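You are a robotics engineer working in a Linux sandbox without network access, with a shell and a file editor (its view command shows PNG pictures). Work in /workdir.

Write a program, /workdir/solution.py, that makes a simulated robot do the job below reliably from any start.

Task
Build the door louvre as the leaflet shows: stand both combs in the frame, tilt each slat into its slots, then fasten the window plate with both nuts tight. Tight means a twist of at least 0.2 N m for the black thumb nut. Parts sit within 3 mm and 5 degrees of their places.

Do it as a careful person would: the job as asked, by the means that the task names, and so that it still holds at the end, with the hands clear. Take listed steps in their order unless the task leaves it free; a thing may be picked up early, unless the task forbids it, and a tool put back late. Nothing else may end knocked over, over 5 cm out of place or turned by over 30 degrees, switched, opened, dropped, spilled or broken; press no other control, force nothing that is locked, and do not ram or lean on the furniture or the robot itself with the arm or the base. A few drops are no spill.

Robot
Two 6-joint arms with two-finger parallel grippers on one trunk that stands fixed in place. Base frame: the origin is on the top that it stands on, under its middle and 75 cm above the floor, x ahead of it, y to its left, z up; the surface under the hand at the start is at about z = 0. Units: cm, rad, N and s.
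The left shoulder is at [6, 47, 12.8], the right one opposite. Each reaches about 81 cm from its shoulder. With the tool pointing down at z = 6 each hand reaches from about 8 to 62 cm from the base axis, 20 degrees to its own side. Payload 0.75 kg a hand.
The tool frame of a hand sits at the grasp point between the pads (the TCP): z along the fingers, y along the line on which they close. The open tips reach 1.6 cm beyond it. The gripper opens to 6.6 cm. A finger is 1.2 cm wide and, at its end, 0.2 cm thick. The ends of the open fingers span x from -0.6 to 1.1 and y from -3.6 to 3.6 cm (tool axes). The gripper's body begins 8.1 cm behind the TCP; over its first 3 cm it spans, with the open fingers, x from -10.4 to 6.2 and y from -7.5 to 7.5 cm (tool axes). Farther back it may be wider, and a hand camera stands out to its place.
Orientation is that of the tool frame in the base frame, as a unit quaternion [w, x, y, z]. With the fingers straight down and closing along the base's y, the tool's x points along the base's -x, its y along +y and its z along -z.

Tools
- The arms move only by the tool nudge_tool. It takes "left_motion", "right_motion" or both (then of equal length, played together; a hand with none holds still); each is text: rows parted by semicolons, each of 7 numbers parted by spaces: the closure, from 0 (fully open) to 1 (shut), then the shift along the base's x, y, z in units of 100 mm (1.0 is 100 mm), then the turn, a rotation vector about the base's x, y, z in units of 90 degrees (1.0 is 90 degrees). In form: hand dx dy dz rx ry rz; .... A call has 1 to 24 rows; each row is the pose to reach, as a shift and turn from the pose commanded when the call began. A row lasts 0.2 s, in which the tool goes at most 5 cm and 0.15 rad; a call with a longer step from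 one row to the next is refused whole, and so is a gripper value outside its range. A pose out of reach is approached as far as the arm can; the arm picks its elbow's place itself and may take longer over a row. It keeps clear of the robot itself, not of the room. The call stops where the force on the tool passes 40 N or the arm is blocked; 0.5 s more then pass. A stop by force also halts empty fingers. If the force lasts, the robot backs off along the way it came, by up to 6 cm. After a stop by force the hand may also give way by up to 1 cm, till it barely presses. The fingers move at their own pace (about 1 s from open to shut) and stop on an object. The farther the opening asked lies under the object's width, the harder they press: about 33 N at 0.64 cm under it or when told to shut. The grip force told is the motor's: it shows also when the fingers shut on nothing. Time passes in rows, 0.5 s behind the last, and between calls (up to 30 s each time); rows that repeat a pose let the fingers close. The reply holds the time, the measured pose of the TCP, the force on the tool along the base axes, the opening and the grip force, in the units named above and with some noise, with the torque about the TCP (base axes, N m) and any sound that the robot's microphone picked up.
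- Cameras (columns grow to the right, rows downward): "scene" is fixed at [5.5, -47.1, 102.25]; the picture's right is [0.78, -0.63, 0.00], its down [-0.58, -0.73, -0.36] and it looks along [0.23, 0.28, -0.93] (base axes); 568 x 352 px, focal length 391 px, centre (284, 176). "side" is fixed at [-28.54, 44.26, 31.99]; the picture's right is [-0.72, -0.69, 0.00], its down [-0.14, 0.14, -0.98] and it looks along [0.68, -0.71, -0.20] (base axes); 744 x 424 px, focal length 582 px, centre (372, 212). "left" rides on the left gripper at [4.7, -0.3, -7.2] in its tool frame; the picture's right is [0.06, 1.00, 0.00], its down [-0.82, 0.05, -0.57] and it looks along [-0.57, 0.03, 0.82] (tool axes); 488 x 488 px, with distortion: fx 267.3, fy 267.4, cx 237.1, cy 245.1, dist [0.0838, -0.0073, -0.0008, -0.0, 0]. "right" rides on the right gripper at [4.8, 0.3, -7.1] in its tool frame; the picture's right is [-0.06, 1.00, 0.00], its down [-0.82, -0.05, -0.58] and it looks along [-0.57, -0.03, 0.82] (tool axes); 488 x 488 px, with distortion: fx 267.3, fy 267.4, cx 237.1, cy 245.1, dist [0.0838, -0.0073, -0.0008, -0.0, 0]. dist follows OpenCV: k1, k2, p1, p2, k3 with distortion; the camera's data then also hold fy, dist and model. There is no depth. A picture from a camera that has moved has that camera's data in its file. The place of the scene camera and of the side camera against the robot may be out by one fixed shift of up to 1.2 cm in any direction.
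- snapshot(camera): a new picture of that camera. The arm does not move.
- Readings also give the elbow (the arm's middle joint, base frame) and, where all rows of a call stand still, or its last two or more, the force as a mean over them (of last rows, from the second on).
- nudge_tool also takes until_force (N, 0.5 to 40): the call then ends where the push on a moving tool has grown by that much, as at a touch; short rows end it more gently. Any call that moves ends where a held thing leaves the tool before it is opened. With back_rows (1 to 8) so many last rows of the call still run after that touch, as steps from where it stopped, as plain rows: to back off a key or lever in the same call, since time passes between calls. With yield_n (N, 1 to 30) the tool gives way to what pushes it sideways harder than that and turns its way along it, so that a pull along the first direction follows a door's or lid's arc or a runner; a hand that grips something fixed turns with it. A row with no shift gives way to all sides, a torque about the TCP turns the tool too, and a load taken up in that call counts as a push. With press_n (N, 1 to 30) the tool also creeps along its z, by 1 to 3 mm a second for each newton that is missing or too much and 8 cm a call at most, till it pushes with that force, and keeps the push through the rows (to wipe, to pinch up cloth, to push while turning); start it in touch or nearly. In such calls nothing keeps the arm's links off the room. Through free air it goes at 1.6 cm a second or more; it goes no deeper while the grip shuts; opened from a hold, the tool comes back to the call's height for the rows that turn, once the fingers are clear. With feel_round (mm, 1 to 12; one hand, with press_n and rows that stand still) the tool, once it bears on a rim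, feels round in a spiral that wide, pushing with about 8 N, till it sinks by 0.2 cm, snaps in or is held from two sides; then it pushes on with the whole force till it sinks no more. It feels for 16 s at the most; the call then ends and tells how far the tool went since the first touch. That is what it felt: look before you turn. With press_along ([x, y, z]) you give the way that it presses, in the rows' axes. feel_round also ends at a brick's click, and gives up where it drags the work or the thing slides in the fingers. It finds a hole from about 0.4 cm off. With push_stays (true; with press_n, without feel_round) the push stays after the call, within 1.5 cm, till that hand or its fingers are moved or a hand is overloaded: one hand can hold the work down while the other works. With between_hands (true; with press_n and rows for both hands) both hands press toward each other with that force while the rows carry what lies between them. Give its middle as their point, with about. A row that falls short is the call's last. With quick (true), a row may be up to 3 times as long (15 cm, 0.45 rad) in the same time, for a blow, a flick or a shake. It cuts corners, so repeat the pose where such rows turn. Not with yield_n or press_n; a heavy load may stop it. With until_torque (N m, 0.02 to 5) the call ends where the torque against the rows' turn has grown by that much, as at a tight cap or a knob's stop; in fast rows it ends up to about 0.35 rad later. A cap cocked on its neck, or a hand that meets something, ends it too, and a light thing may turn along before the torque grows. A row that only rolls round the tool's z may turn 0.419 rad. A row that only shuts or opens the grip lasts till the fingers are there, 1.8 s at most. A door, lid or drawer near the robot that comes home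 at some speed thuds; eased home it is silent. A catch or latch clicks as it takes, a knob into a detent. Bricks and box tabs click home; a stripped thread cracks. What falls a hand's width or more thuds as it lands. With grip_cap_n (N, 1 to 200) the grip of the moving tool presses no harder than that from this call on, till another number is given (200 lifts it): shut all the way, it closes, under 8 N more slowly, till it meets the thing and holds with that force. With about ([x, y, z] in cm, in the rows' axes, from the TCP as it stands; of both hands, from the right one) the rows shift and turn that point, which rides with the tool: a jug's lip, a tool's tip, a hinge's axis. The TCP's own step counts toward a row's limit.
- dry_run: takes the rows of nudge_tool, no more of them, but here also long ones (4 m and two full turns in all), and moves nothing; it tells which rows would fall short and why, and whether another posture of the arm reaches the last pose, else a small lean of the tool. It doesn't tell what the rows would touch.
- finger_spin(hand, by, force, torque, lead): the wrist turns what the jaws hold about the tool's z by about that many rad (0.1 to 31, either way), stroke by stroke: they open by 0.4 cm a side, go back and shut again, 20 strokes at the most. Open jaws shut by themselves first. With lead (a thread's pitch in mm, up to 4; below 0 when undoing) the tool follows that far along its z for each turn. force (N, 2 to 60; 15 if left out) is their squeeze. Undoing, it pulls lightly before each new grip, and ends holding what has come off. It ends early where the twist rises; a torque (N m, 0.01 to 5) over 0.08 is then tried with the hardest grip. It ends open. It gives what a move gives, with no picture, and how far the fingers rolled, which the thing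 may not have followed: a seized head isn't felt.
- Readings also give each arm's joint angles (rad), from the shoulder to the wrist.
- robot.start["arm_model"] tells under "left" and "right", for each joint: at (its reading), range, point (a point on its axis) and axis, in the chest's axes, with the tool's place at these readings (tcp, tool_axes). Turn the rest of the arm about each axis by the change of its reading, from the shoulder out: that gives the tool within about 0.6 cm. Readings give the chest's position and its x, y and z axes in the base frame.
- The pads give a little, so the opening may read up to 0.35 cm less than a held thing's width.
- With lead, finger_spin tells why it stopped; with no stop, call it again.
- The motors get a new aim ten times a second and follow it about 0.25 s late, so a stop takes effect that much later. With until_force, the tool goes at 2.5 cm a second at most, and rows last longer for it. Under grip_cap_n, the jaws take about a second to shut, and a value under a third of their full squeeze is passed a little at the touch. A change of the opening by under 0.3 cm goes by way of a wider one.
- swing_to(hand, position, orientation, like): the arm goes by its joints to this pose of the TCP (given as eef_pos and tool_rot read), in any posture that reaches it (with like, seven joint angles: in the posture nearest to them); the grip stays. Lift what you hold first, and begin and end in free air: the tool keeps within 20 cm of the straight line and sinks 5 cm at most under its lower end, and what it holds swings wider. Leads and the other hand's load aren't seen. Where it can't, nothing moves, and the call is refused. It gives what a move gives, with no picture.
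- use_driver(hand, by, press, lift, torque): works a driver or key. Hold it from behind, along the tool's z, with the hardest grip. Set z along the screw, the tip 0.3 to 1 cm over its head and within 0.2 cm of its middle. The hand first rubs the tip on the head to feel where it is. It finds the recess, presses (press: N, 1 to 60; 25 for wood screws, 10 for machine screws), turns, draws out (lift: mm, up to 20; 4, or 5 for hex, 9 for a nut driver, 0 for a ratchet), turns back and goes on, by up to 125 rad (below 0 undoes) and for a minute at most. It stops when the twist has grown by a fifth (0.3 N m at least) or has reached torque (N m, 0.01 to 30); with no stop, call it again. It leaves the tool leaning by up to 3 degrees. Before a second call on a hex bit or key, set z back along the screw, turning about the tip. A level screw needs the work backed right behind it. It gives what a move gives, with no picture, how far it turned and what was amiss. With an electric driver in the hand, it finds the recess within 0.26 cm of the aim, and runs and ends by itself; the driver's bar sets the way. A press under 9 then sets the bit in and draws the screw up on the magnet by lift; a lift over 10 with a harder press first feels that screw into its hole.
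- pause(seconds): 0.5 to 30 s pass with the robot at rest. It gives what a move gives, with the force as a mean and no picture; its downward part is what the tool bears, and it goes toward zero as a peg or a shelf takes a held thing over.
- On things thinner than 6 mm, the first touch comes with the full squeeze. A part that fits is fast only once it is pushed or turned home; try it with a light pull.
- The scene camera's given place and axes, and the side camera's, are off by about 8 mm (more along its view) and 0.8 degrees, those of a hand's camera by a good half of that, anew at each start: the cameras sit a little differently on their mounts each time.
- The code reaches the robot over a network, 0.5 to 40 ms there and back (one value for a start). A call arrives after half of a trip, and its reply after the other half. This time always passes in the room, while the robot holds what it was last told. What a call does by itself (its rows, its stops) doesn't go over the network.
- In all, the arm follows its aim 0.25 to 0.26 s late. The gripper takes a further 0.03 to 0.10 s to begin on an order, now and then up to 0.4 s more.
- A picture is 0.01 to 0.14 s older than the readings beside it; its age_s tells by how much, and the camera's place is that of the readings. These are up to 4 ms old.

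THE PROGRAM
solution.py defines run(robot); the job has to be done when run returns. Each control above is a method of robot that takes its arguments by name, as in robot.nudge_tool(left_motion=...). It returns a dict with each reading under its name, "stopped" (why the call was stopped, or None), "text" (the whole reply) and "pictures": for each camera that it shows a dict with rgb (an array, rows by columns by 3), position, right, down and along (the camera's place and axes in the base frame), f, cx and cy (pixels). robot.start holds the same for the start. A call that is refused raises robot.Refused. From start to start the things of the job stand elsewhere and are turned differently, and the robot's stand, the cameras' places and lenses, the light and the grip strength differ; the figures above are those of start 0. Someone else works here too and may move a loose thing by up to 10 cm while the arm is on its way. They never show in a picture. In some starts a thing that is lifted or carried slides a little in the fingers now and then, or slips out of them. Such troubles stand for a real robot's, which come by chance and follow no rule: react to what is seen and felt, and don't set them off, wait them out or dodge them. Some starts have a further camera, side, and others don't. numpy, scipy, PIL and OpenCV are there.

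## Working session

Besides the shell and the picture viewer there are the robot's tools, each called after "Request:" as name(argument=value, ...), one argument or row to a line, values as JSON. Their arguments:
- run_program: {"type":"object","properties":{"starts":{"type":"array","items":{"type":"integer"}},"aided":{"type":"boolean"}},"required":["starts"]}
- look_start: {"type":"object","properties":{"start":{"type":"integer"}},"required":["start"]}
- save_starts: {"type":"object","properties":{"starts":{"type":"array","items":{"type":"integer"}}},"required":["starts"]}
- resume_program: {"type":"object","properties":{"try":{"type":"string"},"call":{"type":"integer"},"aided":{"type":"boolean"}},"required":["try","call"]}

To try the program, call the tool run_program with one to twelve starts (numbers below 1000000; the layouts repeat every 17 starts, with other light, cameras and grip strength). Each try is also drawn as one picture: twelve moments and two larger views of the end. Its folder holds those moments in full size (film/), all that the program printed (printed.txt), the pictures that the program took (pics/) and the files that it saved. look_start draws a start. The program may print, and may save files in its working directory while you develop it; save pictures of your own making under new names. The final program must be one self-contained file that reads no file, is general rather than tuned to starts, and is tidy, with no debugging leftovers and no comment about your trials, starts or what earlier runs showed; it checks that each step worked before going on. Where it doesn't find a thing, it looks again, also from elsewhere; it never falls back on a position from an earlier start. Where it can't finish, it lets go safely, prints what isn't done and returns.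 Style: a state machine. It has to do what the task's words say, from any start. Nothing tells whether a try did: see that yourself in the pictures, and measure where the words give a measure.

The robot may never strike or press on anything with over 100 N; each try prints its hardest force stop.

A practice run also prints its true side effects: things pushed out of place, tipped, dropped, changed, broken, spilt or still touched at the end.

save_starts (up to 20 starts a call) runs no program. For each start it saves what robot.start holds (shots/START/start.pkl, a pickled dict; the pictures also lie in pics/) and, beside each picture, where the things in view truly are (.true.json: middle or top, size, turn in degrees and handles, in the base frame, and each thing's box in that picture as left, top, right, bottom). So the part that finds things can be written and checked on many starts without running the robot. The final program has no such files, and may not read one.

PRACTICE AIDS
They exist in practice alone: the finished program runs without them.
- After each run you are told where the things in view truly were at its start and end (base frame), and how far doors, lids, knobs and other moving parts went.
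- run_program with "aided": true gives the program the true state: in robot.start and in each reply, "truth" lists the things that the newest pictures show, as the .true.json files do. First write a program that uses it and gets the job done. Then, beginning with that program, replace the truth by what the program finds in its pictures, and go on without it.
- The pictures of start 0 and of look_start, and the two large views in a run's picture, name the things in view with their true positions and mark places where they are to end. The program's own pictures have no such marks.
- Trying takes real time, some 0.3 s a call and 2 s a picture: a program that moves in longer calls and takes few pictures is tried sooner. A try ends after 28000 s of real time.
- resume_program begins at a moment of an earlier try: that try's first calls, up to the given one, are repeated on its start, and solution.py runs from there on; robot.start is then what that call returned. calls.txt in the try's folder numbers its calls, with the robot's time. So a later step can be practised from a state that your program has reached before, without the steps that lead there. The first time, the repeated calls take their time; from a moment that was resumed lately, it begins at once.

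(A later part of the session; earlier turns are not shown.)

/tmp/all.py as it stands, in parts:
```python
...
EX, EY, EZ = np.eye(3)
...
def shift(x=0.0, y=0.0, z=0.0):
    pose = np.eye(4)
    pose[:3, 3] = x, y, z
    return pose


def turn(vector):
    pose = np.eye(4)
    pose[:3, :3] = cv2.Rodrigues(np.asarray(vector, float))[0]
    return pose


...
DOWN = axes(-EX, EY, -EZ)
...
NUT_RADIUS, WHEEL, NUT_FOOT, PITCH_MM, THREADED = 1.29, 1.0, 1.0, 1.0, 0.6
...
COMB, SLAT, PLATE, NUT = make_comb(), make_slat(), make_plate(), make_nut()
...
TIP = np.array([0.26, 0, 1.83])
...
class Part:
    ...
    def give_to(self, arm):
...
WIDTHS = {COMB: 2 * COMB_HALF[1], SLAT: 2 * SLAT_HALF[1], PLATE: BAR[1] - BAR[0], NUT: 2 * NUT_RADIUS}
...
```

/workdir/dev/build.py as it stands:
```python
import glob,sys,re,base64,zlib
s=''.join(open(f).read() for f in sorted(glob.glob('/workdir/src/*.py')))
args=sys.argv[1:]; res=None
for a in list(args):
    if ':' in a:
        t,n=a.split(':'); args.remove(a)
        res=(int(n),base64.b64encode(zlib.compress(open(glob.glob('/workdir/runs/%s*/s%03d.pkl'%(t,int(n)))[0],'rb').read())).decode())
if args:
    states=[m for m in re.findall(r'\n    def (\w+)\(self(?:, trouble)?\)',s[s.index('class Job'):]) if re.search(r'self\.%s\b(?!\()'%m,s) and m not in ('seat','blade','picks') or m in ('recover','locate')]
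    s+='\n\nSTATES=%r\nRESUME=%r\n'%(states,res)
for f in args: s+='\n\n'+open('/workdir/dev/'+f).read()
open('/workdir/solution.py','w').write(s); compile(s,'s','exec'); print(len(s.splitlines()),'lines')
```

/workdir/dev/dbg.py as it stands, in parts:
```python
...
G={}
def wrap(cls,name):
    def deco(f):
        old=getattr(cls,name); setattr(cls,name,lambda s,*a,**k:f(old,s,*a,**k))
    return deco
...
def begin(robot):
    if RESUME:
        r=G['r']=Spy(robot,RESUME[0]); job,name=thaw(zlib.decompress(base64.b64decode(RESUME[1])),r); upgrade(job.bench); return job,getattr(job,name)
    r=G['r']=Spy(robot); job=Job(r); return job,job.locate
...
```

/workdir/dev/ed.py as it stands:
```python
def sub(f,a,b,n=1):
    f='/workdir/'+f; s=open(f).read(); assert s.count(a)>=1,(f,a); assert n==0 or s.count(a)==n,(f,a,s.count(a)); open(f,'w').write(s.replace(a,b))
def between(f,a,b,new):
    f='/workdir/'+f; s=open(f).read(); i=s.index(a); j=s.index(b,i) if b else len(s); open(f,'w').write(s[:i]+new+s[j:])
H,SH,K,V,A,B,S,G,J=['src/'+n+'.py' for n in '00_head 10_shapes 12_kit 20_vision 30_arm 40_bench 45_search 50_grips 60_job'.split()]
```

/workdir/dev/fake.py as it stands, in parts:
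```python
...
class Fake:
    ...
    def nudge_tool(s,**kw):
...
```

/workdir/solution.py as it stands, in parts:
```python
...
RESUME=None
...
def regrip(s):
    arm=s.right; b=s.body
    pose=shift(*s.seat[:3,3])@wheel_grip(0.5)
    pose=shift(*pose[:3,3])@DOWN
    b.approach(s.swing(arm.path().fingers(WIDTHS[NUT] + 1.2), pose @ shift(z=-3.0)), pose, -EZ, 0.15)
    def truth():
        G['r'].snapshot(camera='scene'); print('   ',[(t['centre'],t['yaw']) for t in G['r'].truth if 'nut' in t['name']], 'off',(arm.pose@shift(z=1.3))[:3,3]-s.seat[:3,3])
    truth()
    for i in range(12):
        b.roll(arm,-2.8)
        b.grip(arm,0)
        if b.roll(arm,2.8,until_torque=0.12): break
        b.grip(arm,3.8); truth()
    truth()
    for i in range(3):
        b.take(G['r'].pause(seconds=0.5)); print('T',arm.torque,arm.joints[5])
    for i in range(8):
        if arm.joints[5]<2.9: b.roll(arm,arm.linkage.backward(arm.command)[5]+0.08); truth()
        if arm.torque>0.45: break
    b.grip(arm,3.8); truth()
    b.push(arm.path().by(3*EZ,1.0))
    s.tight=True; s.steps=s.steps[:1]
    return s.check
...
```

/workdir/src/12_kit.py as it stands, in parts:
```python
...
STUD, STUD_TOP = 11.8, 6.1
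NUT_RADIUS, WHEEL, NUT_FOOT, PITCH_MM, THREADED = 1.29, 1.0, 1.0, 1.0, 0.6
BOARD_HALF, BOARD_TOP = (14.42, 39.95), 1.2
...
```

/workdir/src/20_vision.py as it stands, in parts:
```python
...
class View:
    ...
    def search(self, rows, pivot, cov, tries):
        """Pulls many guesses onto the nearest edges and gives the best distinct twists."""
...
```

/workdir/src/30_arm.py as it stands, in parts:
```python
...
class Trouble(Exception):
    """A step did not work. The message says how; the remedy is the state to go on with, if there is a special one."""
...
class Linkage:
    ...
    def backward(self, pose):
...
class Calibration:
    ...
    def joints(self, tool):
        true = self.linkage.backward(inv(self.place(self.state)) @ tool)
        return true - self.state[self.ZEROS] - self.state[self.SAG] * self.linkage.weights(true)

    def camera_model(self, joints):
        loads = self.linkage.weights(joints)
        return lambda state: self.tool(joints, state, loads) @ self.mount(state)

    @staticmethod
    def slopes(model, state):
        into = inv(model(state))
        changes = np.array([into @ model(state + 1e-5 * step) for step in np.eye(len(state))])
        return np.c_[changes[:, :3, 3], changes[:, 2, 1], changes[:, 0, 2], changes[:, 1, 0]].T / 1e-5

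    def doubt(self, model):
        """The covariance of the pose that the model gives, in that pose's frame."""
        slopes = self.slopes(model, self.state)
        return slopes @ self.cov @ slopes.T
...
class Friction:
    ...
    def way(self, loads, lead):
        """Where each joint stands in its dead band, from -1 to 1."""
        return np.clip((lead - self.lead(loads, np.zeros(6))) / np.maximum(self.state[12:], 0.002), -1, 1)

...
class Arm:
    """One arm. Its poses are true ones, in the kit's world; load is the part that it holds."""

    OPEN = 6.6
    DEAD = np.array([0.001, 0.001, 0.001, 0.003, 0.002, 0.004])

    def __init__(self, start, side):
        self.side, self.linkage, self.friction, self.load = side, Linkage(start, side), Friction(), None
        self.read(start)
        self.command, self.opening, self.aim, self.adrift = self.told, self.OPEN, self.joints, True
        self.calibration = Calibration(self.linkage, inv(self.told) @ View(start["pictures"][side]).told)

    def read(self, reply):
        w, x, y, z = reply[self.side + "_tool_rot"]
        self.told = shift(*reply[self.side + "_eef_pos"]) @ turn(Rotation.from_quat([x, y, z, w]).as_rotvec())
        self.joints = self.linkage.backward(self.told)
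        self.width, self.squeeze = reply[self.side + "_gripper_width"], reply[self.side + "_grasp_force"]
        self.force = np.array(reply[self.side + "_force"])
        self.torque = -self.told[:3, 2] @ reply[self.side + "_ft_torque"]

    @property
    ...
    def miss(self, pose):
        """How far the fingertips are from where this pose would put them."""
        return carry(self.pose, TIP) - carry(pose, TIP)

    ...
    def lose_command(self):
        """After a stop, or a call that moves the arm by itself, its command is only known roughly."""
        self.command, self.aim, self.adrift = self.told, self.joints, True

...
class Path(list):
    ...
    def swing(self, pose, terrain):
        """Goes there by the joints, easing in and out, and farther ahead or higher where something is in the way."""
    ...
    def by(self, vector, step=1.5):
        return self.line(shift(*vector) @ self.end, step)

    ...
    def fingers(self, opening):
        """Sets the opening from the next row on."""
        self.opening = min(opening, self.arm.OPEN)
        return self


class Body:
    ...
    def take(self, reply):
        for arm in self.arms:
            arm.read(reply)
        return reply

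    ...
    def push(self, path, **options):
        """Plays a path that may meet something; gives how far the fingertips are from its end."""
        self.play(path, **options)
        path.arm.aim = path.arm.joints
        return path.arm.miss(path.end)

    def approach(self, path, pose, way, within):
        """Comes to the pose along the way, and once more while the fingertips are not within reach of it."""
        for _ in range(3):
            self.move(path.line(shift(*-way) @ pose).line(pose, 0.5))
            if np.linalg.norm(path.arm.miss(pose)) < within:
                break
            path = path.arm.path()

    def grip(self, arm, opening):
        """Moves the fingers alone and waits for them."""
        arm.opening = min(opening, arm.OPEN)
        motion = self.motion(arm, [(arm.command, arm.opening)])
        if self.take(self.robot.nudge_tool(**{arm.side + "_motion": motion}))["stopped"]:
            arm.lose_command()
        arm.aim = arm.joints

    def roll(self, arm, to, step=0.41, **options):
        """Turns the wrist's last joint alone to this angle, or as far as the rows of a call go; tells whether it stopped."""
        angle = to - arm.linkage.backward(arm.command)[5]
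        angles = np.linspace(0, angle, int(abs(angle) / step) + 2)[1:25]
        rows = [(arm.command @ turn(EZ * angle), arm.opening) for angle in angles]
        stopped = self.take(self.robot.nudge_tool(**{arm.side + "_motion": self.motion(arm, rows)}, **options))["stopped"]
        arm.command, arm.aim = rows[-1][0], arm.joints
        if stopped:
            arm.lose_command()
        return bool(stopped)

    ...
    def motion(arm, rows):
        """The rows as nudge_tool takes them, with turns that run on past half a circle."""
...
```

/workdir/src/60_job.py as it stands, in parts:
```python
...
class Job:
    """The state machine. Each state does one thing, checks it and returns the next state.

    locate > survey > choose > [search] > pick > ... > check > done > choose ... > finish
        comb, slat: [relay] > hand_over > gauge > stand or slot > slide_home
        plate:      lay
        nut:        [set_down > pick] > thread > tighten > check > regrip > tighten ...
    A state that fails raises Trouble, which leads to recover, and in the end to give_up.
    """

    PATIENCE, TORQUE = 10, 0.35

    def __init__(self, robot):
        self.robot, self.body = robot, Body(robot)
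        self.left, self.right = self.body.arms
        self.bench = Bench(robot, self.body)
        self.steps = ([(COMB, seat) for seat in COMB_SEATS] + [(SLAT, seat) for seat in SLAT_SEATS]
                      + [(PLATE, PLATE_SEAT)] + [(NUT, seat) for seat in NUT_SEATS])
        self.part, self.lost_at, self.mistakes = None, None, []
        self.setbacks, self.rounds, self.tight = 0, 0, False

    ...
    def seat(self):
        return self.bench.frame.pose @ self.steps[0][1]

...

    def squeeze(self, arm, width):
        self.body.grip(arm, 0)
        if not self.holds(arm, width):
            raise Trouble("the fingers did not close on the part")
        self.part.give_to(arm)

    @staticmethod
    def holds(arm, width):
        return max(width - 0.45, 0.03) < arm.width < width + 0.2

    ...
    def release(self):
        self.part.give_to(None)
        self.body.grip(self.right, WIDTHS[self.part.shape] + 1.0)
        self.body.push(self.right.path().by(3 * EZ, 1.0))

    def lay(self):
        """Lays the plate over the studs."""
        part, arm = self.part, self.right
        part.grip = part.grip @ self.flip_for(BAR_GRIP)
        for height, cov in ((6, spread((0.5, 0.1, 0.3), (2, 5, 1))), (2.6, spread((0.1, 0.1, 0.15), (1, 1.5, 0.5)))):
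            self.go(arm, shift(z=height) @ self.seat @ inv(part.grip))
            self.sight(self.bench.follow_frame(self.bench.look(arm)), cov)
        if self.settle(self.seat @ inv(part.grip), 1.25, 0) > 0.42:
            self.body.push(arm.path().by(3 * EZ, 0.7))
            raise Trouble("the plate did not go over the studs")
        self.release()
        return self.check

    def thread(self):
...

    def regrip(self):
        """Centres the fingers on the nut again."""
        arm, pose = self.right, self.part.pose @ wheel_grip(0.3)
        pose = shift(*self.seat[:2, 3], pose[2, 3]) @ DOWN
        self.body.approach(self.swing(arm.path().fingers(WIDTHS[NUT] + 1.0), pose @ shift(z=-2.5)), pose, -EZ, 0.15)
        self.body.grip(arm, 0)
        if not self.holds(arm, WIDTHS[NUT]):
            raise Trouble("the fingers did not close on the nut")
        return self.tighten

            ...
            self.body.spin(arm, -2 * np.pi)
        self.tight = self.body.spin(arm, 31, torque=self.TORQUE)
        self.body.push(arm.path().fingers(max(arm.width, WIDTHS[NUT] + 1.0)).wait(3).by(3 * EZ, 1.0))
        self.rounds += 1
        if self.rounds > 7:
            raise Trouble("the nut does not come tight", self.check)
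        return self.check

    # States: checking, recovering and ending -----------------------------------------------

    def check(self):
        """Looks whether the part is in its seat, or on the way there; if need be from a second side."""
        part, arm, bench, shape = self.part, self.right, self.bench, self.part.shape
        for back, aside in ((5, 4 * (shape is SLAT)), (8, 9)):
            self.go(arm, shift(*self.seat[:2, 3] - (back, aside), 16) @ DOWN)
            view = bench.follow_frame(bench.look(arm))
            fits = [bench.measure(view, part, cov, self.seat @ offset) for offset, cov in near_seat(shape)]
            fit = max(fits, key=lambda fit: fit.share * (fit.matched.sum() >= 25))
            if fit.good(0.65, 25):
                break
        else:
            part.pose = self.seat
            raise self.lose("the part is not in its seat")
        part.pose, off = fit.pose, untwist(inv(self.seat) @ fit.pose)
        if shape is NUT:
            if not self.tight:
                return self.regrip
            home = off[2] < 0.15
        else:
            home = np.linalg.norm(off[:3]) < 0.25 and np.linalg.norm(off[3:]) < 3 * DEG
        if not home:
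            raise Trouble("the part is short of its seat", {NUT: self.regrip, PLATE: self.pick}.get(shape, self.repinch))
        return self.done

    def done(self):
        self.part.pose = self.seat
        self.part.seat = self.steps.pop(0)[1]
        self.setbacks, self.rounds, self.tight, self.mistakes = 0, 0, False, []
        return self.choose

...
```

```bash
cd /workdir; for s in 19 29; do sed -n '/== regrip/,/== check/p' runs/017_start$s/printed.txt | cut -c1-170 | sed 's/(\[[0-9.]*, [-0-9.]*, 0.8\], [-0-9.]*), //' | head -62; done
```

```text
== regrip call 47 t 74 real 134 steps left 2
  48  76.1 move  r [-0.04 -0.06  0.1   0.   -0.17 -0.15] F [1.1 0.6 0.9] w 3.79
    [([42.4, -12.7, 7.5], -67.0)] off [-0.05 -0.06  0.13]
  50  78.5 roll  [ 0.07 -0.1  -0.37] q6 -2.783 F [-0.6 -0.6  0.1] T 0.01 [0.06, -0.02, 0.01] w 3.79 0.0 False
  51  79.6 grip  r [-0.16  0.13 -0.01  0.09  0.24  0.82] F [-0.7  0.   1.3] w 2.47
  52  83.1 roll  [ 0.03 -0.08 -0.06] q6 2.791 F [-2.9 -1.3  1.3] T 0.08 [0.03, 0.01, 0.08] w 2.5 21.7 False
  53  84.0 grip  r [ 0.08  0.08 -0.02  0.17 -0.29 -0.02] F [0.6 1.3 0.3] w 3.79
    [([42.3, -12.7, 7.5], -26.0)] off [-0.02 -0.04 -0.34]
  55  87.4 roll  [ 0.12 -0.05 -0.02] q6 -2.786 F [1.  0.1 0.7] T -0.05 [-0.01, 0.01, -0.05] w 3.79 0.1 False
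  56  88.5 grip  r [-0.12  0.11 -0.01  0.11  0.13  0.81] F [-0.2 -0.4  0.6] w 2.45
  57  92.0 roll  [-0.02  0.02 -0.05] q6 2.796 F [-0.2  0.1 -0.3] T 0.05 [0.11, -0.01, 0.06] w 2.42 22.2 False
  58  93.0 grip  r [-0.06 -0.09 -0.02 -0.27  0.24 -0.05] F [-1.8 -1.7  0.5] w 3.84
    [([42.3, -12.7, 7.4], 16.0)] off [-0.1  -0.05 -0.43]
  60  96.5 roll  [ 0.13 -0.06 -0.04] q6 -2.788 F [0.5 0.4 0.3] T -0.04 [-0.04, 0.0, -0.04] w 3.84 0.2 False
  61  97.6 grip  r [-0.02  0.11  0.03  0.26 -0.07  0.47] F [2.1 2.1 1.1] w 2.47
  62 101.0 roll  [-0.05  0.1  -0.07] q6 2.791 F [ 0.3  2.1 -0.9] T 0.08 [0.01, 0.07, 0.08] w 2.45 21.6 False
  63 102.0 grip  r [-0.05 -0.1  -0.02 -0.32  0.08 -0.15] F [-0.1 -0.5  0.5] w 3.84
    [([42.3, -12.7, 7.3], 54.0)] off [-0.07 -0.   -0.53]
  65 105.4 roll  [ 0.   -0.13  0.01] q6 -2.783 F [-1.3 -1.4  0.4] T -0.00 [0.03, -0.03, 0.0] w 3.84 0.0 False
  66 106.3 grip  r [ 0.02  0.13 -0.01  0.16 -0.21  0.46] F [0.5 2.  0.9] w 2.47
  67 109.6 roll  [-0.   -0.   -0.04] q6 2.783 F [ 1.1  2.3 -0.2] T 0.05 [0.03, 0.0, 0.05] w 2.5 22.2 False
  68 110.6 grip  r [ 0.01 -0.02 -0.01 -0.07 -0.15 -0.68] F [1.4 1.3 1.6] w 3.79
    [([42.3, -12.7, 7.2], 95.0)] off [-0.05 -0.02 -0.58]
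  70 114.0 roll  [ 0.04 -0.11  0.02] q6 -2.785 F [ 0.  -0.2  0.3] T -0.01 [-0.01, 0.02, -0.01] w 3.79 0.0 False
  71 114.9 grip  r [ 0.01  0.15  0.04  0.15 -0.09  0.48] F [1.1 1.3 1.5] w 2.45
  72 118.2 roll  [-0.02  0.03 -0.04] q6 2.783 F [2.2 2.3 0.2] T 0.05 [0.07, 0.1, 0.05] w 2.42 21.3 False
  73 119.2 grip  r [-0.08 -0.12 -0.03 -0.24  0.15 -0.73] F [-0.2 -0.4  0.3] w 3.84
    [([42.3, -12.7, 7.1], 137.0)] off [-0.11 -0.06 -0.6 ]
  75 122.7 roll  [ 0.13 -0.03 -0.02] q6 -2.792 F [ 0.4  1.5 -0.7] T -0.04 [-0.02, 0.01, -0.04] w 3.84 0.0 False
  76 123.7 grip  r [-0.01  0.12 -0.01  0.25 -0.07  0.24] F [2.4 2.7 1.6] w 2.47
  77 127.0 roll  [-0.03  0.02 -0.04] q6 2.785 F [2.1 2.7 0.5] T 0.02 [0.08, 0.16, 0.02] w 2.47 22.2 False
  78 128.0 grip  r [-0.09 -0.08  0.03 -0.1   0.36 -0.71] F [ 0.7  1.2 -0.2] w 3.77
    [([42.3, -12.7, 7.0], 176.0)] off [-0.12 -0.04 -0.63]
  80 131.3 roll  [ 0.24 -0.2  -0.01] q6 -2.785 F [1.4 2.  0.3] T -0.05 [-0.06, 0.03, -0.05] w 3.77 0.2 False
  81 132.3 grip  r [-0.13  0.26  0.03  0.24  0.04  0.73] F [1.8 2.9 0.5] w 2.5
  SAYS 82 nudge_tool stopped in row 14 (right hand): the torque grew by the amount asked; the commanded pose is now the measured one | stopped= stopped in row 14 (right h
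  82 135.6 roll  [-0.23  0.61  0.  ] q6 2.045 F [ 0.7  3.5 -0.5] T 0.07 [0.11, -0.06, 0.08] w 2.35 21.2 True
    [([42.3, -12.8, 6.9], -87.0)] off [-0.24  0.64 -0.61]
T -0.0702894320393885 2.0380387066447403
T -0.031413769578726033 2.0380387066447403
T -0.0358840711346208 2.0380387066447403
  87 139.4 roll  [ 0.03  0.02 -0.  ] q6 2.094 F [ 5.   5.1 -0.6] T 0.43 [-0.04, 0.12, 0.43] w 2.35 22.3 False
    [([42.3, -12.8, 6.9], -90.0)] off [-0.23  0.65 -0.61]
  89 140.2 roll  [ 0.04  0.03 -0.  ] q6 2.170 F [ 4.5  4.6 -0.1] T 0.48 [0.04, 0.11, 0.48] w 2.33 21.8 False
    [([42.3, -12.8, 6.9], -93.0)] off [-0.19  0.68 -0.61]
  91 141.2 grip  r [ 0.01 -0.44 -0.01 -0.77  0.2  -0.96] F [ 0.3  0.6 -0.5] w 3.84
    [([42.3, -12.8, 6.9], -93.0)] off [-0.19  0.25 -0.62]
  93 142.4 push  r [ 0.23  0.06  0.87  0.1  -0.43  0.4 ] F [ 0.   0.9 -1.3] w 3.84
== check call 93 t 142 real 258 steps left 1
== regrip call 48 t 72 real 131 steps left 2
  49  74.8 move  r [-0.06 -0.05  0.23  0.12 -0.14  0.07] F [0.1 0.8 1. ] w 3.78
  50  75.9 move  r [ 0.05  0.04 -0.03  0.13 -0.25  0.08] F [-1.7 -0.3  0.4] w 3.78
    [([42.4, -17.7, 7.6], -148.0)] off [0.05 0.04 0.  ]
  52  78.2 roll  [-0.02 -0.09 -0.24] q6 -2.789 F [0.7 0.7 0.5] T -0.05 [-0.01, 0.06, -0.05] w 3.78 0.1 False
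  53  79.3 grip  r [-0.08 -0.02 -0.   -0.25  0.08  0.58] F [-1.1 -0.6  0.9] w 2.41
  54  82.6 roll  [ 0.03  0.   -0.09] q6 2.788 F [-1.8 -1.2 -0.4] T 0.07 [0.07, 0.03, 0.07] w 2.41 30.7 False
  55  83.5 grip  r [ 0.07  0.03 -0.02  0.12 -0.2  -0.35] F [0.5 0.7 0. ] w 3.81
    [([42.4, -17.7, 7.5], -108.0)] off [ 0.04 -0.05 -0.35]
  57  86.9 roll  [-0.08 -0.14  0.01] q6 -2.788 F [-1.4 -0.2 -0.3] T -0.02 [0.02, -0.01, -0.02] w 3.81 0.1 False
  58  87.8 grip  r [-0.01  0.11 -0.01  0.13 -0.09  0.47] F [1.7 1.2 1.1] w 2.46
  59  91.1 roll  [-0.   -0.05 -0.07] q6 2.784 F [1.1 0.1 1. ] T 0.08 [0.03, 0.09, 0.08] w 2.46 31.1 False
  60  92.0 grip  r [ 0.03  0.01 -0.01 -0.03 -0.16 -0.41] F [-0.1 -0.1  0.6] w 3.75
    [([42.4, -17.7, 7.4], -69.0)] off [-0.04 -0.12 -0.43]
  62  95.4 roll  [ 0.02 -0.02 -0.01] q6 -2.784 F [1.7 0.9 0.4] T -0.00 [-0.07, 0.0, 0.0] w 3.75 0.2 False
  63  96.3 grip  r [-0.    0.09 -0.    0.21  0.04  0.58] F [1.  1.6 2.6] w 2.46
  64  99.6 roll  [-0.05  0.02 -0.07] q6 2.785 F [2.1 2.3 0.5] T 0.09 [0.01, 0.15, 0.09] w 2.46 31.1 False
  65 100.5 grip  r [ 0.01 -0.   -0.   -0.04  0.1  -0.87] F [ 1.   1.  -0.2] w 3.75
    [([42.3, -17.7, 7.3], -28.0)] off [-0.06 -0.04 -0.51]
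  67 103.8 roll  [ 0.   -0.02  0.  ] q6 -2.784 F [-0.4  0.1 -0.5] T -0.04 [-0.02, -0.05, -0.04] w 3.75 0.0 False
  68 104.9 grip  r [-0.    0.01 -0.    0.1   0.02  0.7 ] F [-0.8  0.1  0.1] w 2.41
  69 108.2 roll  [-0.04  0.01 -0.05] q6 2.788 F [ 0.2  0.  -0.1] T 0.06 [0.1, 0.08, 0.06] w 2.41 30.5 False
  70 109.1 grip  r [-0.04 -0.06 -0.   -0.21  0.14 -0.26] F [-1.2 -0.2 -0.5] w 3.81
    [([42.3, -17.7, 7.2], 13.0)] off [-0.15 -0.11 -0.57]
  72 112.5 roll  [ 0.03 -0.05  0.02] q6 -2.787 F [ 0.  -0.8 -0.3] T 0.00 [0.03, -0.04, 0.0] w 3.81 0.1 False
  73 113.4 grip  r [-0.07  0.05 -0.    0.09  0.13  0.58] F [-0.5  0.  -0.4] w 2.46
  74 117.6 roll  [ 0.03 -0.04 -0.05] q6 2.789 F [-0.1  0.8  0.2] T 0.06 [0.03, 0.11, 0.06] w 2.46 31.6 False
  75 118.5 grip  r [ 0.1   0.   -0.01  0.02 -0.26 -0.41] F [ 0.7  0.9 -0.1] w 3.86
    [([42.3, -17.7, 7.1], 52.0)] off [-0.05 -0.14 -0.6 ]
  77 121.8 roll  [-0.06 -0.05  0.  ] q6 -2.791 F [ 0.8  1.1 -1. ] T -0.02 [0.02, -0.01, -0.02] w 3.86 0.1 False
  78 123.0 grip  r [ 0.01  0.12  0.01  0.08 -0.45  0.69] F [ 0.8  1.3 -0.1] w 2.46
  79 126.7 roll  [ 0.01  0.03 -0.01] q6 2.784 F [ 0.   0.2 -0.2] T 0.07 [0.04, 0.01, 0.07] w 2.46 31.1 False
  80 127.6 grip  r [-0.02 -0.   -0.   -0.05  0.1  -0.62] F [1.4 0.9 0.7] w 3.75
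    [([42.3, -17.7, 7.0], 95.0)] off [-0.12 -0.04 -0.61]
  82 130.9 roll  [ 0.07 -0.16  0.01] q6 -2.783 F [ 0.6 -0.1  0. ] T -0.03 [0.03, 0.04, -0.03] w 3.75 0.1 False
  83 131.8 grip  r [-0.1   0.11  0.01  0.11  0.02  0.81] F [-0.3  0.2  0.9] w 2.41
  SAYS 84 nudge_tool stopped in row 14 (right hand): the torque grew by the amount asked; the commanded pose is now the measured one | stopped= stopped in row 14 (right h
  84 135.8 roll  [0.   0.08 0.  ] q6 1.800 F [ 0.1  1.7 -0.4] T -0.37 [0.0, -0.02, -0.37] w 2.44 30.5 True
    [([42.3, -17.7, 6.9], -176.0)] off [-0.15 -0.02 -0.59]
T -0.2077434429107803 1.78869767285271
T -0.12639903177524858 1.7859812704981501
T -0.17951852714658645 1.7859812704981501
  89 139.5 roll  [ 0.01 -0.03 -0.  ] q6 1.843 F [ 0.  -0.1 -0.7] T 0.13 [0.09, -0.06, 0.13] w 2.41 31.1 False
    [([42.3, -17.7, 6.9], -175.0)] off [-0.14 -0.06 -0.59]
  91 140.2 roll  [ 0.02 -0.04  0.  ] q6 1.919 F [-0.1 -0.4  0.6] T 0.31 [0.07, -0.07, 0.31] w 2.41 30.8 False
    [([42.3, -17.7, 6.9], -175.0)] off [-0.11 -0.1  -0.59]
  93 141.0 roll  [-0.04  0.08 -0.02] q6 1.997 F [ 0.2  1.6 -0.8] T 0.36 [0.04, 0.02, 0.36] w 2.44 30.6 False
    [([42.3, -17.7, 6.9], -175.0)] off [-0.15 -0.02 -0.6 ]
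  95 141.7 roll  [-0.01  0.09  0.  ] q6 2.078 F [ 2.5  2.2 -0.9] T 0.37 [0.02, 0.07, 0.37] w 2.46 31.2 False
    [([42.3, -17.7, 6.9], -176.0)] off [-0.16  0.08 -0.6 ]
  97 142.4 roll  [0.03 0.09 0.  ] q6 2.160 F [3.1 3.1 1.4] T 0.26 [0.02, 0.09, 0.26] w 2.44 31.3 False
    [([42.3, -17.7, 6.9], -176.0)] off [-0.13  0.17 -0.6 ]
  99 143.1 roll  [ 0.02  0.11 -0.02] q6 2.245 F [2.7 2.  0.6] T 0.24 [0.0, 0.04, 0.24] w 2.41 30.5 False
    [([42.3, -17.7, 6.9], -176.0)] off [-0.11  0.28 -0.62]
 101 143.9 roll  [0.05 0.09 0.03] q6 2.328 F [ 3.3  2.8 -0.3] T 0.28 [0.11, 0.0, 0.28] w 2.38 31.0 False
    [([42.3, -17.7, 6.9], -176.0)] off [-0.06  0.37 -0.59]
 103 144.6 roll  [0.03 0.05 0.  ] q6 2.404 F [ 4.9  5.1 -0.1] T 0.33 [-0.02, 0.07, 0.33] w 2.38 31.3 False
    [([42.3, -17.8, 6.9], -176.0)] off [-0.02  0.42 -0.59]
 105 145.9 grip  r [-0.    0.   -0.01  0.    0.    0.  ] F [ 0.1  0.2 -0.1] w 3.78
    [([42.3, -17.8, 6.9], -176.0)] off [-0.02  0.42 -0.6 ]
 107 147.1 push  r [ 0.34  0.07  0.87  0.15 -0.94  0.44] F [ 0.8  1.1 -2.1] w 3.78
== check call 107 t 147 real 279 steps left 1
```

```bash
cd /workdir/dev; cat > p1.py <<'E'
from ed import *
between(A,'    def roll(self','    @staticmethod\n    def staggered','''    def roll(self, arm, to, **options):
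        """Turns the wrist's last joint alone to this angle; tells whether the robot stopped it on the way."""
        angle = to - arm.linkage.backward(arm.command)[5]
        angles = np.linspace(0, angle, int(abs(angle) / 0.41) + 2)[1:]
        rows = [(arm.command @ turn(EZ * angle), arm.opening) for angle in angles]
        reply = self.take(self.robot.nudge_tool(**{arm.side + "_motion": self.motion(arm, rows)}, **options))
        arm.command, arm.aim = rows[-1][0], arm.joints
        if reply["stopped"]:
            arm.lose_command()
        return bool(reply["stopped"])

''')
between(J,'    def regrip(self','    # States: checking','''    def straddle(self, height, aside):
        """Brings the open fingers round the stud, their tips this high over the plate and this far off its axis."""
        arm, pose = self.right, shift(*self.seat[:3, 3] - (0, 0, NUT_FOOT - height)) @ DOWN @ shift(-aside, 0, -TIP[2])
        path = self.swing(arm.path().fingers(WIDTHS[NUT] + 1.2), pose @ shift(z=-3))
        self.body.approach(path, pose, -EZ, 0.15)

    def stroke(self, way):
        """Turns the nut as far as the wrist goes; tells whether it resisted."""
        arm, body = self.right, self.body
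        body.roll(arm, -2.8 * way)
        self.close_on(arm, WIDTHS[NUT])
        resisted = body.roll(arm, 2.8 * way, until_torque=0.12 if way > 0 else 0.8)
        body.grip(arm, WIDTHS[NUT] + 1.2)
        return resisted

    def run_down(self):
        """Turns the nut stroke by stroke until it resists; one that came tight too high up is eased first."""
        self.straddle(0.9, 0)
        if self.twist > self.TIGHT:
            self.stroke(-1)
        self.twist, self.down = 0, any(self.stroke(1) for _ in range(9))
        self.body.push(self.right.path().by(3.5 * EZ, 1.0))
        if not self.down:
            raise Trouble("the nut does not run down", self.check)
        return self.check

    def tighten(self):
        """Turns the nut in small steps and measures the twist, until that is ample or the fingers slip."""
        arm, body, twists = self.right, self.body, [0]
        self.straddle(0.4, 0.15)
        self.close_on(arm, WIDTHS[NUT])
        start, angle = arm.pose, arm.linkage.backward(arm.command)[5]
        for step in range(1, 16):
            body.roll(arm, angle + 0.05 * step)
            twists.append(arm.torque - WRIST_FRICTION)
            self.twist = max(self.twist, np.mean(twists[-2:]))
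            if self.twist > self.AMPLE or np.linalg.norm(arm.miss(start)[:2]) > 0.55:
                break
        body.grip(arm, WIDTHS[NUT] + 1.2)
        body.push(arm.path().by(3.5 * EZ, 1.0))
        if self.twist < self.TIGHT:
            self.down = self.twist > 0.1
            raise Trouble("the nut took a twist of only %.2f N m" % self.twist, self.check)
        return self.check

''')
sub(J,'''        self.release()
        self.rounds, self.tight = 0, False
''','''        self.release()
        self.rounds, self.down, self.twist = 0, False, 0
''')
sub(J,'''            if not self.tight:
                return self.regrip
            home = off[2] < 0.15
''','''            if self.twist < self.TIGHT:
                return self.tighten if self.down else self.run_down
            home = off[2] < 0.2
''')
sub(J,'{NUT: self.regrip, PLATE','{NUT: self.run_down, PLATE')
sub(J,'self.setbacks, self.rounds, self.tight, self.mistakes = 0, 0, False, []','self.setbacks, self.rounds, self.down, self.twist, self.mistakes = 0, 0, False, 0, []')
sub(J,'self.setbacks, self.rounds, self.tight = 0, 0, False','self.setbacks, self.rounds, self.down, self.twist = 0, 0, False, 0')
sub(J,'''    PATIENCE, TORQUE = 10, 0.35
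''','''    PATIENCE = 10
    TIGHT, AMPLE = 0.24, 0.33
''')
sub(J,'''    def squeeze(self, arm, width):
        self.body.grip(arm, 0)
        if not self.holds(arm, width):
            raise Trouble("the fingers did not close on the part")
        self.part.give_to(arm)
''','''    def close_on(self, arm, width):
        self.body.grip(arm, 0)
        if not self.holds(arm, width):
            raise Trouble("the fingers did not close on the part")

    def squeeze(self, arm, width):
        self.close_on(arm, width)
        self.part.give_to(arm)
''')
sub(J,'thread > tighten > check > regrip > tighten ...','thread > check > run_down > check > tighten')
sub(J,'arm.torque - WRIST_FRICTION','arm.torque')
sub(A,'''        self.torque = -self.told[:3, 2] @ reply[self.side + "_ft_torque"]
''','''        self.torque = -self.told[:3, 2] @ reply[self.side + "_ft_torque"] - self.ROLL_FRICTION
''')
sub(A,'''    OPEN = 6.6
''','''    OPEN, ROLL_FRICTION = 6.6, 0.04
''')
sub(K,'NUT_RADIUS, WHEEL, NUT_FOOT, PITCH_MM, THREADED = 1.29, 1.0, 1.0, 1.0, 0.6','NUT_RADIUS, WHEEL, NUT_FOOT, THREADED = 1.29, 1.0, 1.0, 0.6')
E
python3 p1.py
cat > e7.py <<'E'
# plate and nuts; tighten repeated for statistics
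@wrap(Job,'tighten')
def _(old,s):
    G['nt']=G.get('nt',0)+1
    if G['nt']%3: 
        s.AMPLE=0.33 if G['nt']%3==1 else 0.5
        r=old(s); print('TWIST',s.twist); s.twist=0; return r
    r=old(s); print('TWIST',s.twist); return r
Job.tighten.__name__='tighten'
def run(robot):
    job,state=begin(robot)
    if not RESUME: job.steps=job.steps[11:]
    job.PATIENCE=5
    job.run(state); print('END',G['r'].n,G['r'].clock,time.time()-G['r'].t0)
E
python3 build.py dbg.py e7.py; grep -n "PITCH_MM\|self.tight\b" ../src/*.py
```

```text
2093 lines
```

Request:
run_program(
  starts=[20,21],
  aided=true,
)

```text
start 20: the program ran to its end; ended at 366 s after 263 calls; force stops 0; side effects: none; picture: runs/018_start20/film.png
truly, at the start (base frame, cm): comb plate middle [25.0, -24.5, 2.9], turned -90.0 degrees; comb plate middle [36.2, -59.0, 2.9], turned 0.0 degrees; louvre slat middle [43.6, -6.5, 2.8], turned -90.0 degrees; louvre slat middle [29.8, -6.5, 2.8], turned -90.0 degrees; louvre slat middle [43.6, -0.3, 2.8], turned -90.0 degrees; louvre slat middle [29.8, -0.3, 2.8], turned -90.0 degrees; louvre slat middle [43.6, 5.9, 2.8], turned -90.0 degrees; louvre slat middle [29.8, 5.9, 2.8], turned -90.0 degrees; louvre slat middle [43.6, 12.1, 2.8], turned -90.0 degrees; louvre slat middle [29.8, 12.1, 2.8], turned -90.0 degrees; louvre slat middle [31.2, -24.5, 2.8], turned 0.0 degrees; small window plate middle [36.2, -47.3, 2.8], turned 0.0 degrees; black thumb nut middle [16.8, -16.3, 0.8], turned -49.0 degrees; black thumb nut middle [30.3, -14.7, 2.0], turned 68.0 degrees; louvre frame middle [42.4, -24.5, 4.3], turned -90.0 degrees; green kitting board middle [36.2, -24.5, 1.4], turned -90.0 degrees
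truly, at the end (base frame, cm): comb plate middle [25.0, -24.5, 2.9], turned -90.0 degrees; comb plate middle [36.2, -59.0, 2.9], turned 0.0 degrees; louvre slat middle [43.6, -6.5, 2.8], turned -90.0 degrees; louvre slat middle [29.8, -6.5, 2.8], turned -90.0 degrees; louvre slat middle [43.6, -0.3, 2.8], turned -90.0 degrees; louvre slat middle [29.8, -0.3, 2.8], turned -90.0 degrees; louvre slat middle [43.6, 5.9, 2.8], turned -90.0 degrees; louvre slat middle [29.8, 5.9, 2.8], turned -90.0 degrees; louvre slat middle [43.6, 12.1, 2.8], turned -90.0 degrees; louvre slat middle [29.8, 12.1, 2.8], turned -90.0 degrees; louvre slat middle [31.2, -24.5, 2.8], turned 0.0 degrees; small window plate middle [42.4, -24.5, 6.1], turned 90.0 degrees; black thumb nut middle [42.3, -36.4, 6.9], turned -15.0 degrees; black thumb nut middle [42.3, -12.8, 6.9], turned 41.0 degrees; green kitting board middle [36.2, -24.5, 1.4], turned -90.0 degrees; louvre frame middle [42.3, -24.6, 4.3], turned -90.0 degrees
0.01, 0.26] w 2.48 24.0 False
 247 351.3 roll  [ 0.    0.   -0.01] q6 0.437 F [-0.7 -1.4  1.1] T 0.19 [0.0, -0.01, 0.23] w 2.48 24.3 False
 248 352.0 roll  [ 0.   -0.01 -0.  ] q6 0.495 F [-0.5 -0.8  2.7] T 0.16 [-0.05, 0.02, 0.2] w 2.48 24.2 False
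 249 352.8 roll  [ 0.   -0.01 -0.01] q6 0.541 F [ 0.1 -0.4  2.5] T 0.16 [0.01, -0.01, 0.2] w 2.48 24.1 False
 250 353.5 roll  [-0.01 -0.01 -0.  ] q6 0.593 F [ 0.2 -1.2  2.3] T 0.10 [0.03, -0.04, 0.14] w 2.48 24.1 False
 251 354.2 roll  [-0.01 -0.01 -0.01] q6 0.650 F [-0.8  0.9  1.9] T 0.05 [0.02, 0.1, 0.09] w 2.48 24.0 False
 252 354.9 roll  [ 0.   -0.01 -0.01] q6 0.693 F [-1.1 -0.4  1.9] T 0.06 [-0.03, 0.0, 0.1] w 2.45 23.8 False
 253 355.7 roll  [-0.02 -0.    0.  ] q6 0.740 F [0.2 0.4 2.5] T 0.13 [-0.03, -0.03, 0.17] w 2.45 23.3 False
 254 356.4 roll  [ 0. -0. -0.] q6 0.799 F [0.4 0.9 2. ] T 0.20 [0.07, 0.04, 0.24] w 2.45 23.6 False
 255 357.1 roll  [-0.03  0.01 -0.01] q6 0.841 F [-0.1  0.6  2.2] T 0.36 [-0.04, -0.01, 0.4] w 2.45 23.8 False
 256 357.8 roll  [-0.   -0.01  0.  ] q6 0.894 F [0.4 0.  2.1] T 0.26 [0.05, -0.06, 0.3] w 2.48 24.0 False
 257 358.6 roll  [-0.02  0.03 -0.02] q6 0.939 F [-1.4  0.1  1.2] T 0.22 [0.03, -0.07, 0.26] w 2.48 23.9 False
 258 359.3 roll  [ 0.   -0.01 -0.  ] q6 0.995 F [-1.   1.4  0.5] T 0.16 [0.06, -0.01, 0.2] w 2.48 23.5 False
 259 360.2 grip  r [ 0.05  0.   -0.01 -0.04 -0.11 -0.62] F [-1.2  0.1 -0.1] w 3.78
 260 361.6 push  r [ 0.07  0.02  0.06  0.13 -0.28 -0.03] F [ 0.3  0.4 -1.6] w 3.78
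TWIST 0.3098276309492002
== check call 260 t 362 real 769 steps left 1
 261 363.6 move  r [-0.05  0.04  0.06  0.02 -0.15 -0.01] F [3.4 0.3 0.4] w 6.58
 261 363.6 move  l [ 0.08  0.06  0.12  0.06 -0.05  0.12] F [ 1.5 -3.2  1.2] w 6.61
 262       look  r 0.89 384 [-0.01  0.18 -0.03  0.33  0.08  0.09]
           frame           [0.05 0.02 0.01 0.01 0.05 0.09] tot [-0.1  -0.01  0.04 -0.02  0.17  0.16]
           meas    0.87 58 [-0.01 -0.04 -0.12 -0.03  0.05  0.  ]
           meas    0.28 19 [ 0.01 -0.02  0.14 -0.05  0.01 -0.  ]
   TRUTH black thumb nut [-0.1 -0.1 -0.3] -15.0 0   seen [-0.01 -0.04 -0.12 -0.03  0.05  0.  ]
== done call 262 t 364 real 772 steps left 1
== choose call 262 t 364 real 772 steps left 0
== finish call 262 t 364 real 772 steps left 0
 263 365.6 move  l [ 0.2  -0.13 -0.   -0.14 -0.24  0.16] F [ 0.9 -2.   0.9] w 6.61
 263 365.6 move  r [ 0.07 -0.05 -0.01 -0.03 -0.29  0.11] F [ 2.1 -0.2 -0.4] w 6.58
The louvre is built and both nuts are tight.
END 263 365.6 773.1803085803986

start 21: the program ran to its end; ended at 375 s after 267 calls; force stops 0; side effects: none; picture: runs/018_start21/film.png
truly, at the start (base frame, cm): comb plate middle [25.0, -24.5, 2.9], turned -90.0 degrees; comb plate middle [36.2, -59.0, 2.9], turned 0.0 degrees; louvre slat middle [43.6, -6.5, 2.8], turned -90.0 degrees; louvre slat middle [29.8, -6.5, 2.8], turned -90.0 degrees; louvre slat middle [43.6, -0.3, 2.8], turned -90.0 degrees; louvre slat middle [29.8, -0.3, 2.8], turned -90.0 degrees; louvre slat middle [43.6, 5.9, 2.8], turned -90.0 degrees; louvre slat middle [29.8, 5.9, 2.8], turned -90.0 degrees; louvre slat middle [43.6, 12.1, 2.8], turned -90.0 degrees; louvre slat middle [29.8, 12.1, 2.8], turned -90.0 degrees; louvre slat middle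 [31.2, -24.5, 2.8], turned 0.0 degrees; small window plate middle [36.2, -47.3, 2.8], turned 0.0 degrees; black thumb nut middle [20.3, 0.1, 0.8], turned -83.0 degrees; black thumb nut middle [31.9, -15.1, 2.0], turned 167.0 degrees; louvre frame middle [42.4, -24.5, 4.3], turned -90.0 degrees; green kitting board middle [36.2, -24.5, 1.4], turned -90.0 degrees
truly, at the end (base frame, cm): comb plate middle [25.0, -24.5, 2.9], turned -90.0 degrees; comb plate middle [36.2, -59.0, 2.9], turned 0.0 degrees; louvre slat middle [43.6, -6.5, 2.8], turned -90.0 degrees; louvre slat middle [29.8, -6.5, 2.8], turned -90.0 degrees; louvre slat middle [43.6, -0.3, 2.8], turned -90.0 degrees; louvre slat middle [29.8, -0.3, 2.8], turned -90.0 degrees; louvre slat middle [43.6, 5.9, 2.8], turned -90.0 degrees; louvre slat middle [29.8, 5.9, 2.8], turned -90.0 degrees; louvre slat middle [43.6, 12.1, 2.8], turned -90.0 degrees; louvre slat middle [29.8, 12.1, 2.8], turned -90.0 degrees; louvre slat middle [31.2, -24.5, 2.8], turned 0.0 degrees; small window plate middle [42.3, -24.6, 6.1], turned 90.0 degrees; black thumb nut middle [42.3, -36.4, 6.9], turned -108.0 degrees; black thumb nut middle [42.3, -12.8, 6.9], turned 140.0 degrees; green kitting board middle [36.2, -24.5, 1.4], turned -90.0 degrees; louvre frame middle [42.3, -24.6, 4.3], turned -90.0 degrees
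.48 24.4 False
 251 360.4 roll  [-0.05  0.01  0.  ] q6 0.524 F [-0.9 -1.1  0.5] T 0.23 [0.02, -0.09, 0.27] w 2.48 24.2 False
 252 361.2 roll  [ 0.03 -0.01 -0.  ] q6 0.577 F [-2.4 -1.9  1.9] T 0.24 [-0.09, 0.03, 0.28] w 2.48 24.2 False
 253 361.9 roll  [ 0.03 -0.01  0.  ] q6 0.626 F [-0.2 -2.2  2.8] T 0.22 [-0.01, 0.07, 0.26] w 2.52 23.7 False
 254 362.7 roll  [ 0.01 -0.01 -0.01] q6 0.675 F [-0.8 -1.9  1.8] T 0.15 [-0.02, 0.04, 0.19] w 2.52 23.8 False
 255 363.4 roll  [0. 0. 0.] q6 0.729 F [-1.3 -1.9  1.4] T 0.11 [-0.03, 0.01, 0.15] w 2.48 24.4 False
 256 364.2 roll  [-0.   -0.01  0.  ] q6 0.776 F [ 0.2 -1.6  3.7] T 0.07 [0.0, 0.08, 0.11] w 2.48 24.0 False
 257 364.9 roll  [-0.02  0.01 -0.01] q6 0.834 F [-0.7 -1.1  3.2] T 0.04 [-0.03, 0.08, 0.08] w 2.44 24.0 False
 258 365.6 roll  [ 0.02 -0.02 -0.  ] q6 0.883 F [-0.8 -0.5  3.5] T 0.12 [0.05, 0.0, 0.16] w 2.44 24.3 False
 259 366.4 roll  [-0.04  0.02 -0.01] q6 0.923 F [ 0.  -0.7  5.4] T 0.25 [0.0, 0.01, 0.29] w 2.44 23.7 False
 260 367.1 roll  [-0.04  0.02  0.  ] q6 0.971 F [-1.7 -1.3  4.5] T 0.36 [0.01, -0.05, 0.4] w 2.44 24.1 False
 261 368.0 roll  [-0.06  0.03 -0.01] q6 1.026 F [-2.3 -0.8  5.1] T 0.26 [0.08, -0.06, 0.3] w 2.44 24.1 False
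 262 368.7 roll  [-0.04  0.04  0.  ] q6 1.078 F [-1.5 -1.   6.2] T 0.31 [0.03, -0.04, 0.35] w 2.48 24.1 False
 263 369.6 grip  r [ 0.1   0.17 -0.02  0.42 -0.17 -0.51] F [-0.5 -0.7  1.6] w 3.77
 264 371.0 push  r [ 0.22  0.03  0.13 -0.07 -0.05 -0.18] F [ 0.5  0.5 -1.5] w 3.77
TWIST 0.30764563842466164
== check call 264 t 371 real 766 steps left 1
 265 373.0 move  r [ 0.14  0.11  0.05 -0.01 -0.06  0.15] F [2.7 0.6 1.1] w 6.59
 265 373.0 move  l [ 0.05  0.06 -0.05  0.03 -0.07 -0.25] F [-1.2  1.7 -1.3] w 6.59
 266       look  r 0.90 394 [ 0.01 -0.06  0.07 -0.11 -0.01 -0.11]
           frame           [-0.01  0.   -0.01 -0.   -0.01  0.13] tot [-0.06 -0.04 -0.02  0.01 -0.1  -0.03]
           meas    0.82 55 [ 0.01 -0.01  0.04 -0.06  0.13 -0.  ]
           meas    0.81 54 [-0.01 -0.01 -0.61 -0.04  0.19  0.  ]
   TRUTH black thumb nut [-0.1 -0.1 -0.3] -108.0 0   seen [ 0.01 -0.01  0.04 -0.06  0.13 -0.  ]
== done call 266 t 373 real 769 steps left 1
== choose call 266 t 373 real 769 steps left 0
== finish call 266 t 373 real 769 steps left 0
 267 375.2 move  l [-0.   -0.11  0.11 -0.03 -0.    0.18] F [ 0.6 -2.4  0.9] w 6.59
 267 375.2 move  r [-0.14 -0.32  0.    0.07 -0.3  -0.03] F [ 1.8  0.2 -0.3] w 6.59
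The louvre is built and both nuts are tight.
END 267 375.2 771.1012790203094
```

```bash
cd /workdir; cat > dev/tw.py <<'E'
import sys,re
for f in sys.argv[1:]:
    print(f); cur=None
    for l in open(f+'/printed.txt'):
        if l.startswith('== tighten'): cur=[]
        elif l.startswith('== ') and cur is not None: print('   T',' '.join(cur)); cur=None
        elif cur is not None and ' roll ' in l:
            m=re.search(r'T (\S+) .* w (\S+) (\S+)',l); cur.append(m[1]); 
        elif 'TRUTH black' in l or 'Setback' in l or 'TWIST' in l or ('SAYS' in l and 'torque grew' not in l): print(l.rstrip()[:150])
        elif ' roll ' in l and 'True' in l: print(l.rstrip()[:150])
E
python3 dev/tw.py runs/018_start20 runs/018_start21
```

```text
runs/018_start20
   TRUTH black thumb nut [-0.   0.   0.4] 71.0 0   seen [ 0.01 -0.04  0.5  -0.05 -0.02  0.  ]
  74 133.0 roll  [ 0.1  -0.14 -0.03] q6 2.254 F [0.4 0.3 1. ] T -0.27 [-0.04, 0.04, -0.23] w 2.45 23.4 True
   TRUTH black thumb nut [-0.1  0.  -0.3] 46.0 0   seen [-0.01 -0.03 -0.08 -0.05  0.07  0.  ]
TWIST 0.24992705963911616
   T 0.27 0.23 0.23 0.21 0.16 0.09 0.05 0.07 0.06 0.09 0.14 0.21 0.27 0.21 0.21
   TRUTH black thumb nut [-0.1  0.  -0.3] 44.0 0   seen [-0.   -0.05 -0.1   0.    0.07 -0.  ]
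TWIST 0.2800662958888552
   T 0.26 0.30 0.23 0.18 0.20 0.16 0.15 0.08 0.05 0.08 0.16 0.23 0.28 0.28 0.18
   TRUTH black thumb nut [-0.1  0.  -0.3] 43.0 0   seen [-0.03 -0.03 -0.02 -0.14  0.12  0.  ]
TWIST 0.26970432952518725
   T 0.14 0.21 0.28 0.23 0.20 0.13 0.11 0.06 0.08 0.01 0.13 0.23 0.31 0.22 0.24
   TRUTH black thumb nut [-0.1  0.  -0.3] 41.0 0   seen [-0.01 -0.04 -0.12 -0.12  0.04  0.  ]
   TRUTH black thumb nut [-0.   0.   0.4] 12.0 0   seen [ 0.01 -0.03  0.46 -0.01  0.1  -0.  ]
 191 297.7 roll  [-0.01 -0.27 -0.  ] q6 2.278 F [-1.5 -0.5  0. ] T -0.30 [-0.02, 0.0, -0.26] w 2.48 23.6 True
   TRUTH black thumb nut [-0.1 -0.1 -0.3] -10.0 0   seen [-0.01 -0.05 -0.11  0.08  0.1  -0.  ]
TWIST 0.29499806166714165
   T 0.27 0.25 0.17 0.16 0.12 0.09 0.04 0.07 0.15 0.28 0.31 0.21 0.19 0.19 0.18
   TRUTH black thumb nut [-0.1 -0.1 -0.3] -12.0 0   seen [-0.01 -0.04 -0.1   0.02 -0.05 -0.  ]
TWIST 0.25036598983852126
   T 0.24 0.24 0.22 0.17 0.13 0.10 0.07 0.01 0.11 0.21 0.28 0.22 0.21 0.15 0.17
   TRUTH black thumb nut [-0.1 -0.1 -0.3] -14.0 0   seen [-0.   -0.05 -0.06 -0.19  0.09  0.  ]
TWIST 0.3098276309492002
   T 0.31 0.21 0.22 0.19 0.16 0.16 0.10 0.05 0.06 0.13 0.20 0.36 0.26 0.22 0.16
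   TRUTH black thumb nut [-0.1 -0.1 -0.3] -15.0 0   seen [-0.01 -0.04 -0.12 -0.03  0.05  0.  ]
runs/018_start21
   TRUTH black thumb nut [-0.   0.   0.4] 166.0 0   seen [ 0.01 -0.    0.59 -0.04  0.1  -0.  ]
  78 145.0 roll  [0.21 0.03 0.05] q6 1.877 F [0.2 0.4 1. ] T -0.12 [-0.04, -0.04, -0.08] w 2.44 24.1 True
   TRUTH black thumb nut [-0.1  0.  -0.2] 164.0 0   seen [-0.02 -0.    0.04  0.    0.23 -0.  ]
TWIST 0.27525529228830886
   T 0.12 0.13 0.18 0.18 0.12 0.18 0.20 0.24 0.28 0.27 0.27 0.19 0.16 0.14 -0.01
   TRUTH black thumb nut [-0.1  0.  -0.3] 143.0 0   seen [ 0.   -0.   -0.    0.07  0.16  0.  ]
TWIST 0.2801215274771372
   T 0.21 0.16 0.15 0.15 0.13 0.04 0.11 0.14 0.27 0.29 0.26 0.21 0.17 0.17 0.14
   TRUTH black thumb nut [-0.1  0.  -0.3] 141.0 0   seen [-0.01  0.01 -0.01 -0.12  0.02 -0.  ]
TWIST 0.3091975101209277
   T 0.26 0.18 0.15 0.14 0.11 0.10 0.02 0.12 0.26 0.31 0.31 0.24 0.23 0.26 0.08
   TRUTH black thumb nut [-0.1  0.  -0.3] 140.0 0   seen [ 0.   -0.01 -0.02 -0.02  0.12 -0.  ]
   TRUTH black thumb nut [-0.   0.   0.4] -80.0 0   seen [ 0.   -0.    0.68 -0.06  0.21 -0.  ]
 196 307.5 roll  [ 0.1  -0.14 -0.02] q6 1.921 F [-0.4 -0.9  0.4] T -0.19 [-0.04, 0.08, -0.15] w 2.44 23.5 True
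   TRUTH black thumb nut [-0.1 -0.1 -0.2] -79.0 0   seen [ 0.   -0.01  0.05 -0.11  0.04 -0.  ]
TWIST 0.3274194635805479
   T 0.08 0.11 0.12 0.15 0.15 0.20 0.23 0.20 0.24 0.28 0.32 0.34 0.29 0.32 0.28
   TRUTH black thumb nut [-0.1 -0.1 -0.3] -104.0 0   seen [ 0.01 -0.02  0.08 -0.02  0.24  0.  ]
TWIST 0.2922831744499693
   T 0.28 0.30 0.27 0.25 0.20 0.10 0.15 0.09 0.07 0.07 0.23 0.26 0.28 0.29 0.30
   TRUTH black thumb nut [-0.1 -0.1 -0.3] -106.0 0   seen [-0.02 -0.02  0.09 -0.01  0.12  0.  ]
TWIST 0.30764563842466164
   T 0.18 0.27 0.30 0.23 0.24 0.22 0.15 0.11 0.07 0.04 0.12 0.25 0.36 0.26 0.31
   TRUTH black thumb nut [-0.1 -0.1 -0.3] -108.0 0   seen [ 0.01 -0.01  0.04 -0.06  0.13 -0.  ]
```

```bash
cd /workdir; cat > solution.py <<'E'
def run(robot):
    r=robot.nudge_tool(left_motion="1 0 0 0 0 0 0",right_motion="1 0 0 0 0 0 0")
    r=robot.pause(seconds=1)
    print('GRIP',r['left_grasp_force'],r['right_grasp_force'])
E
```

```text
(no output)
```

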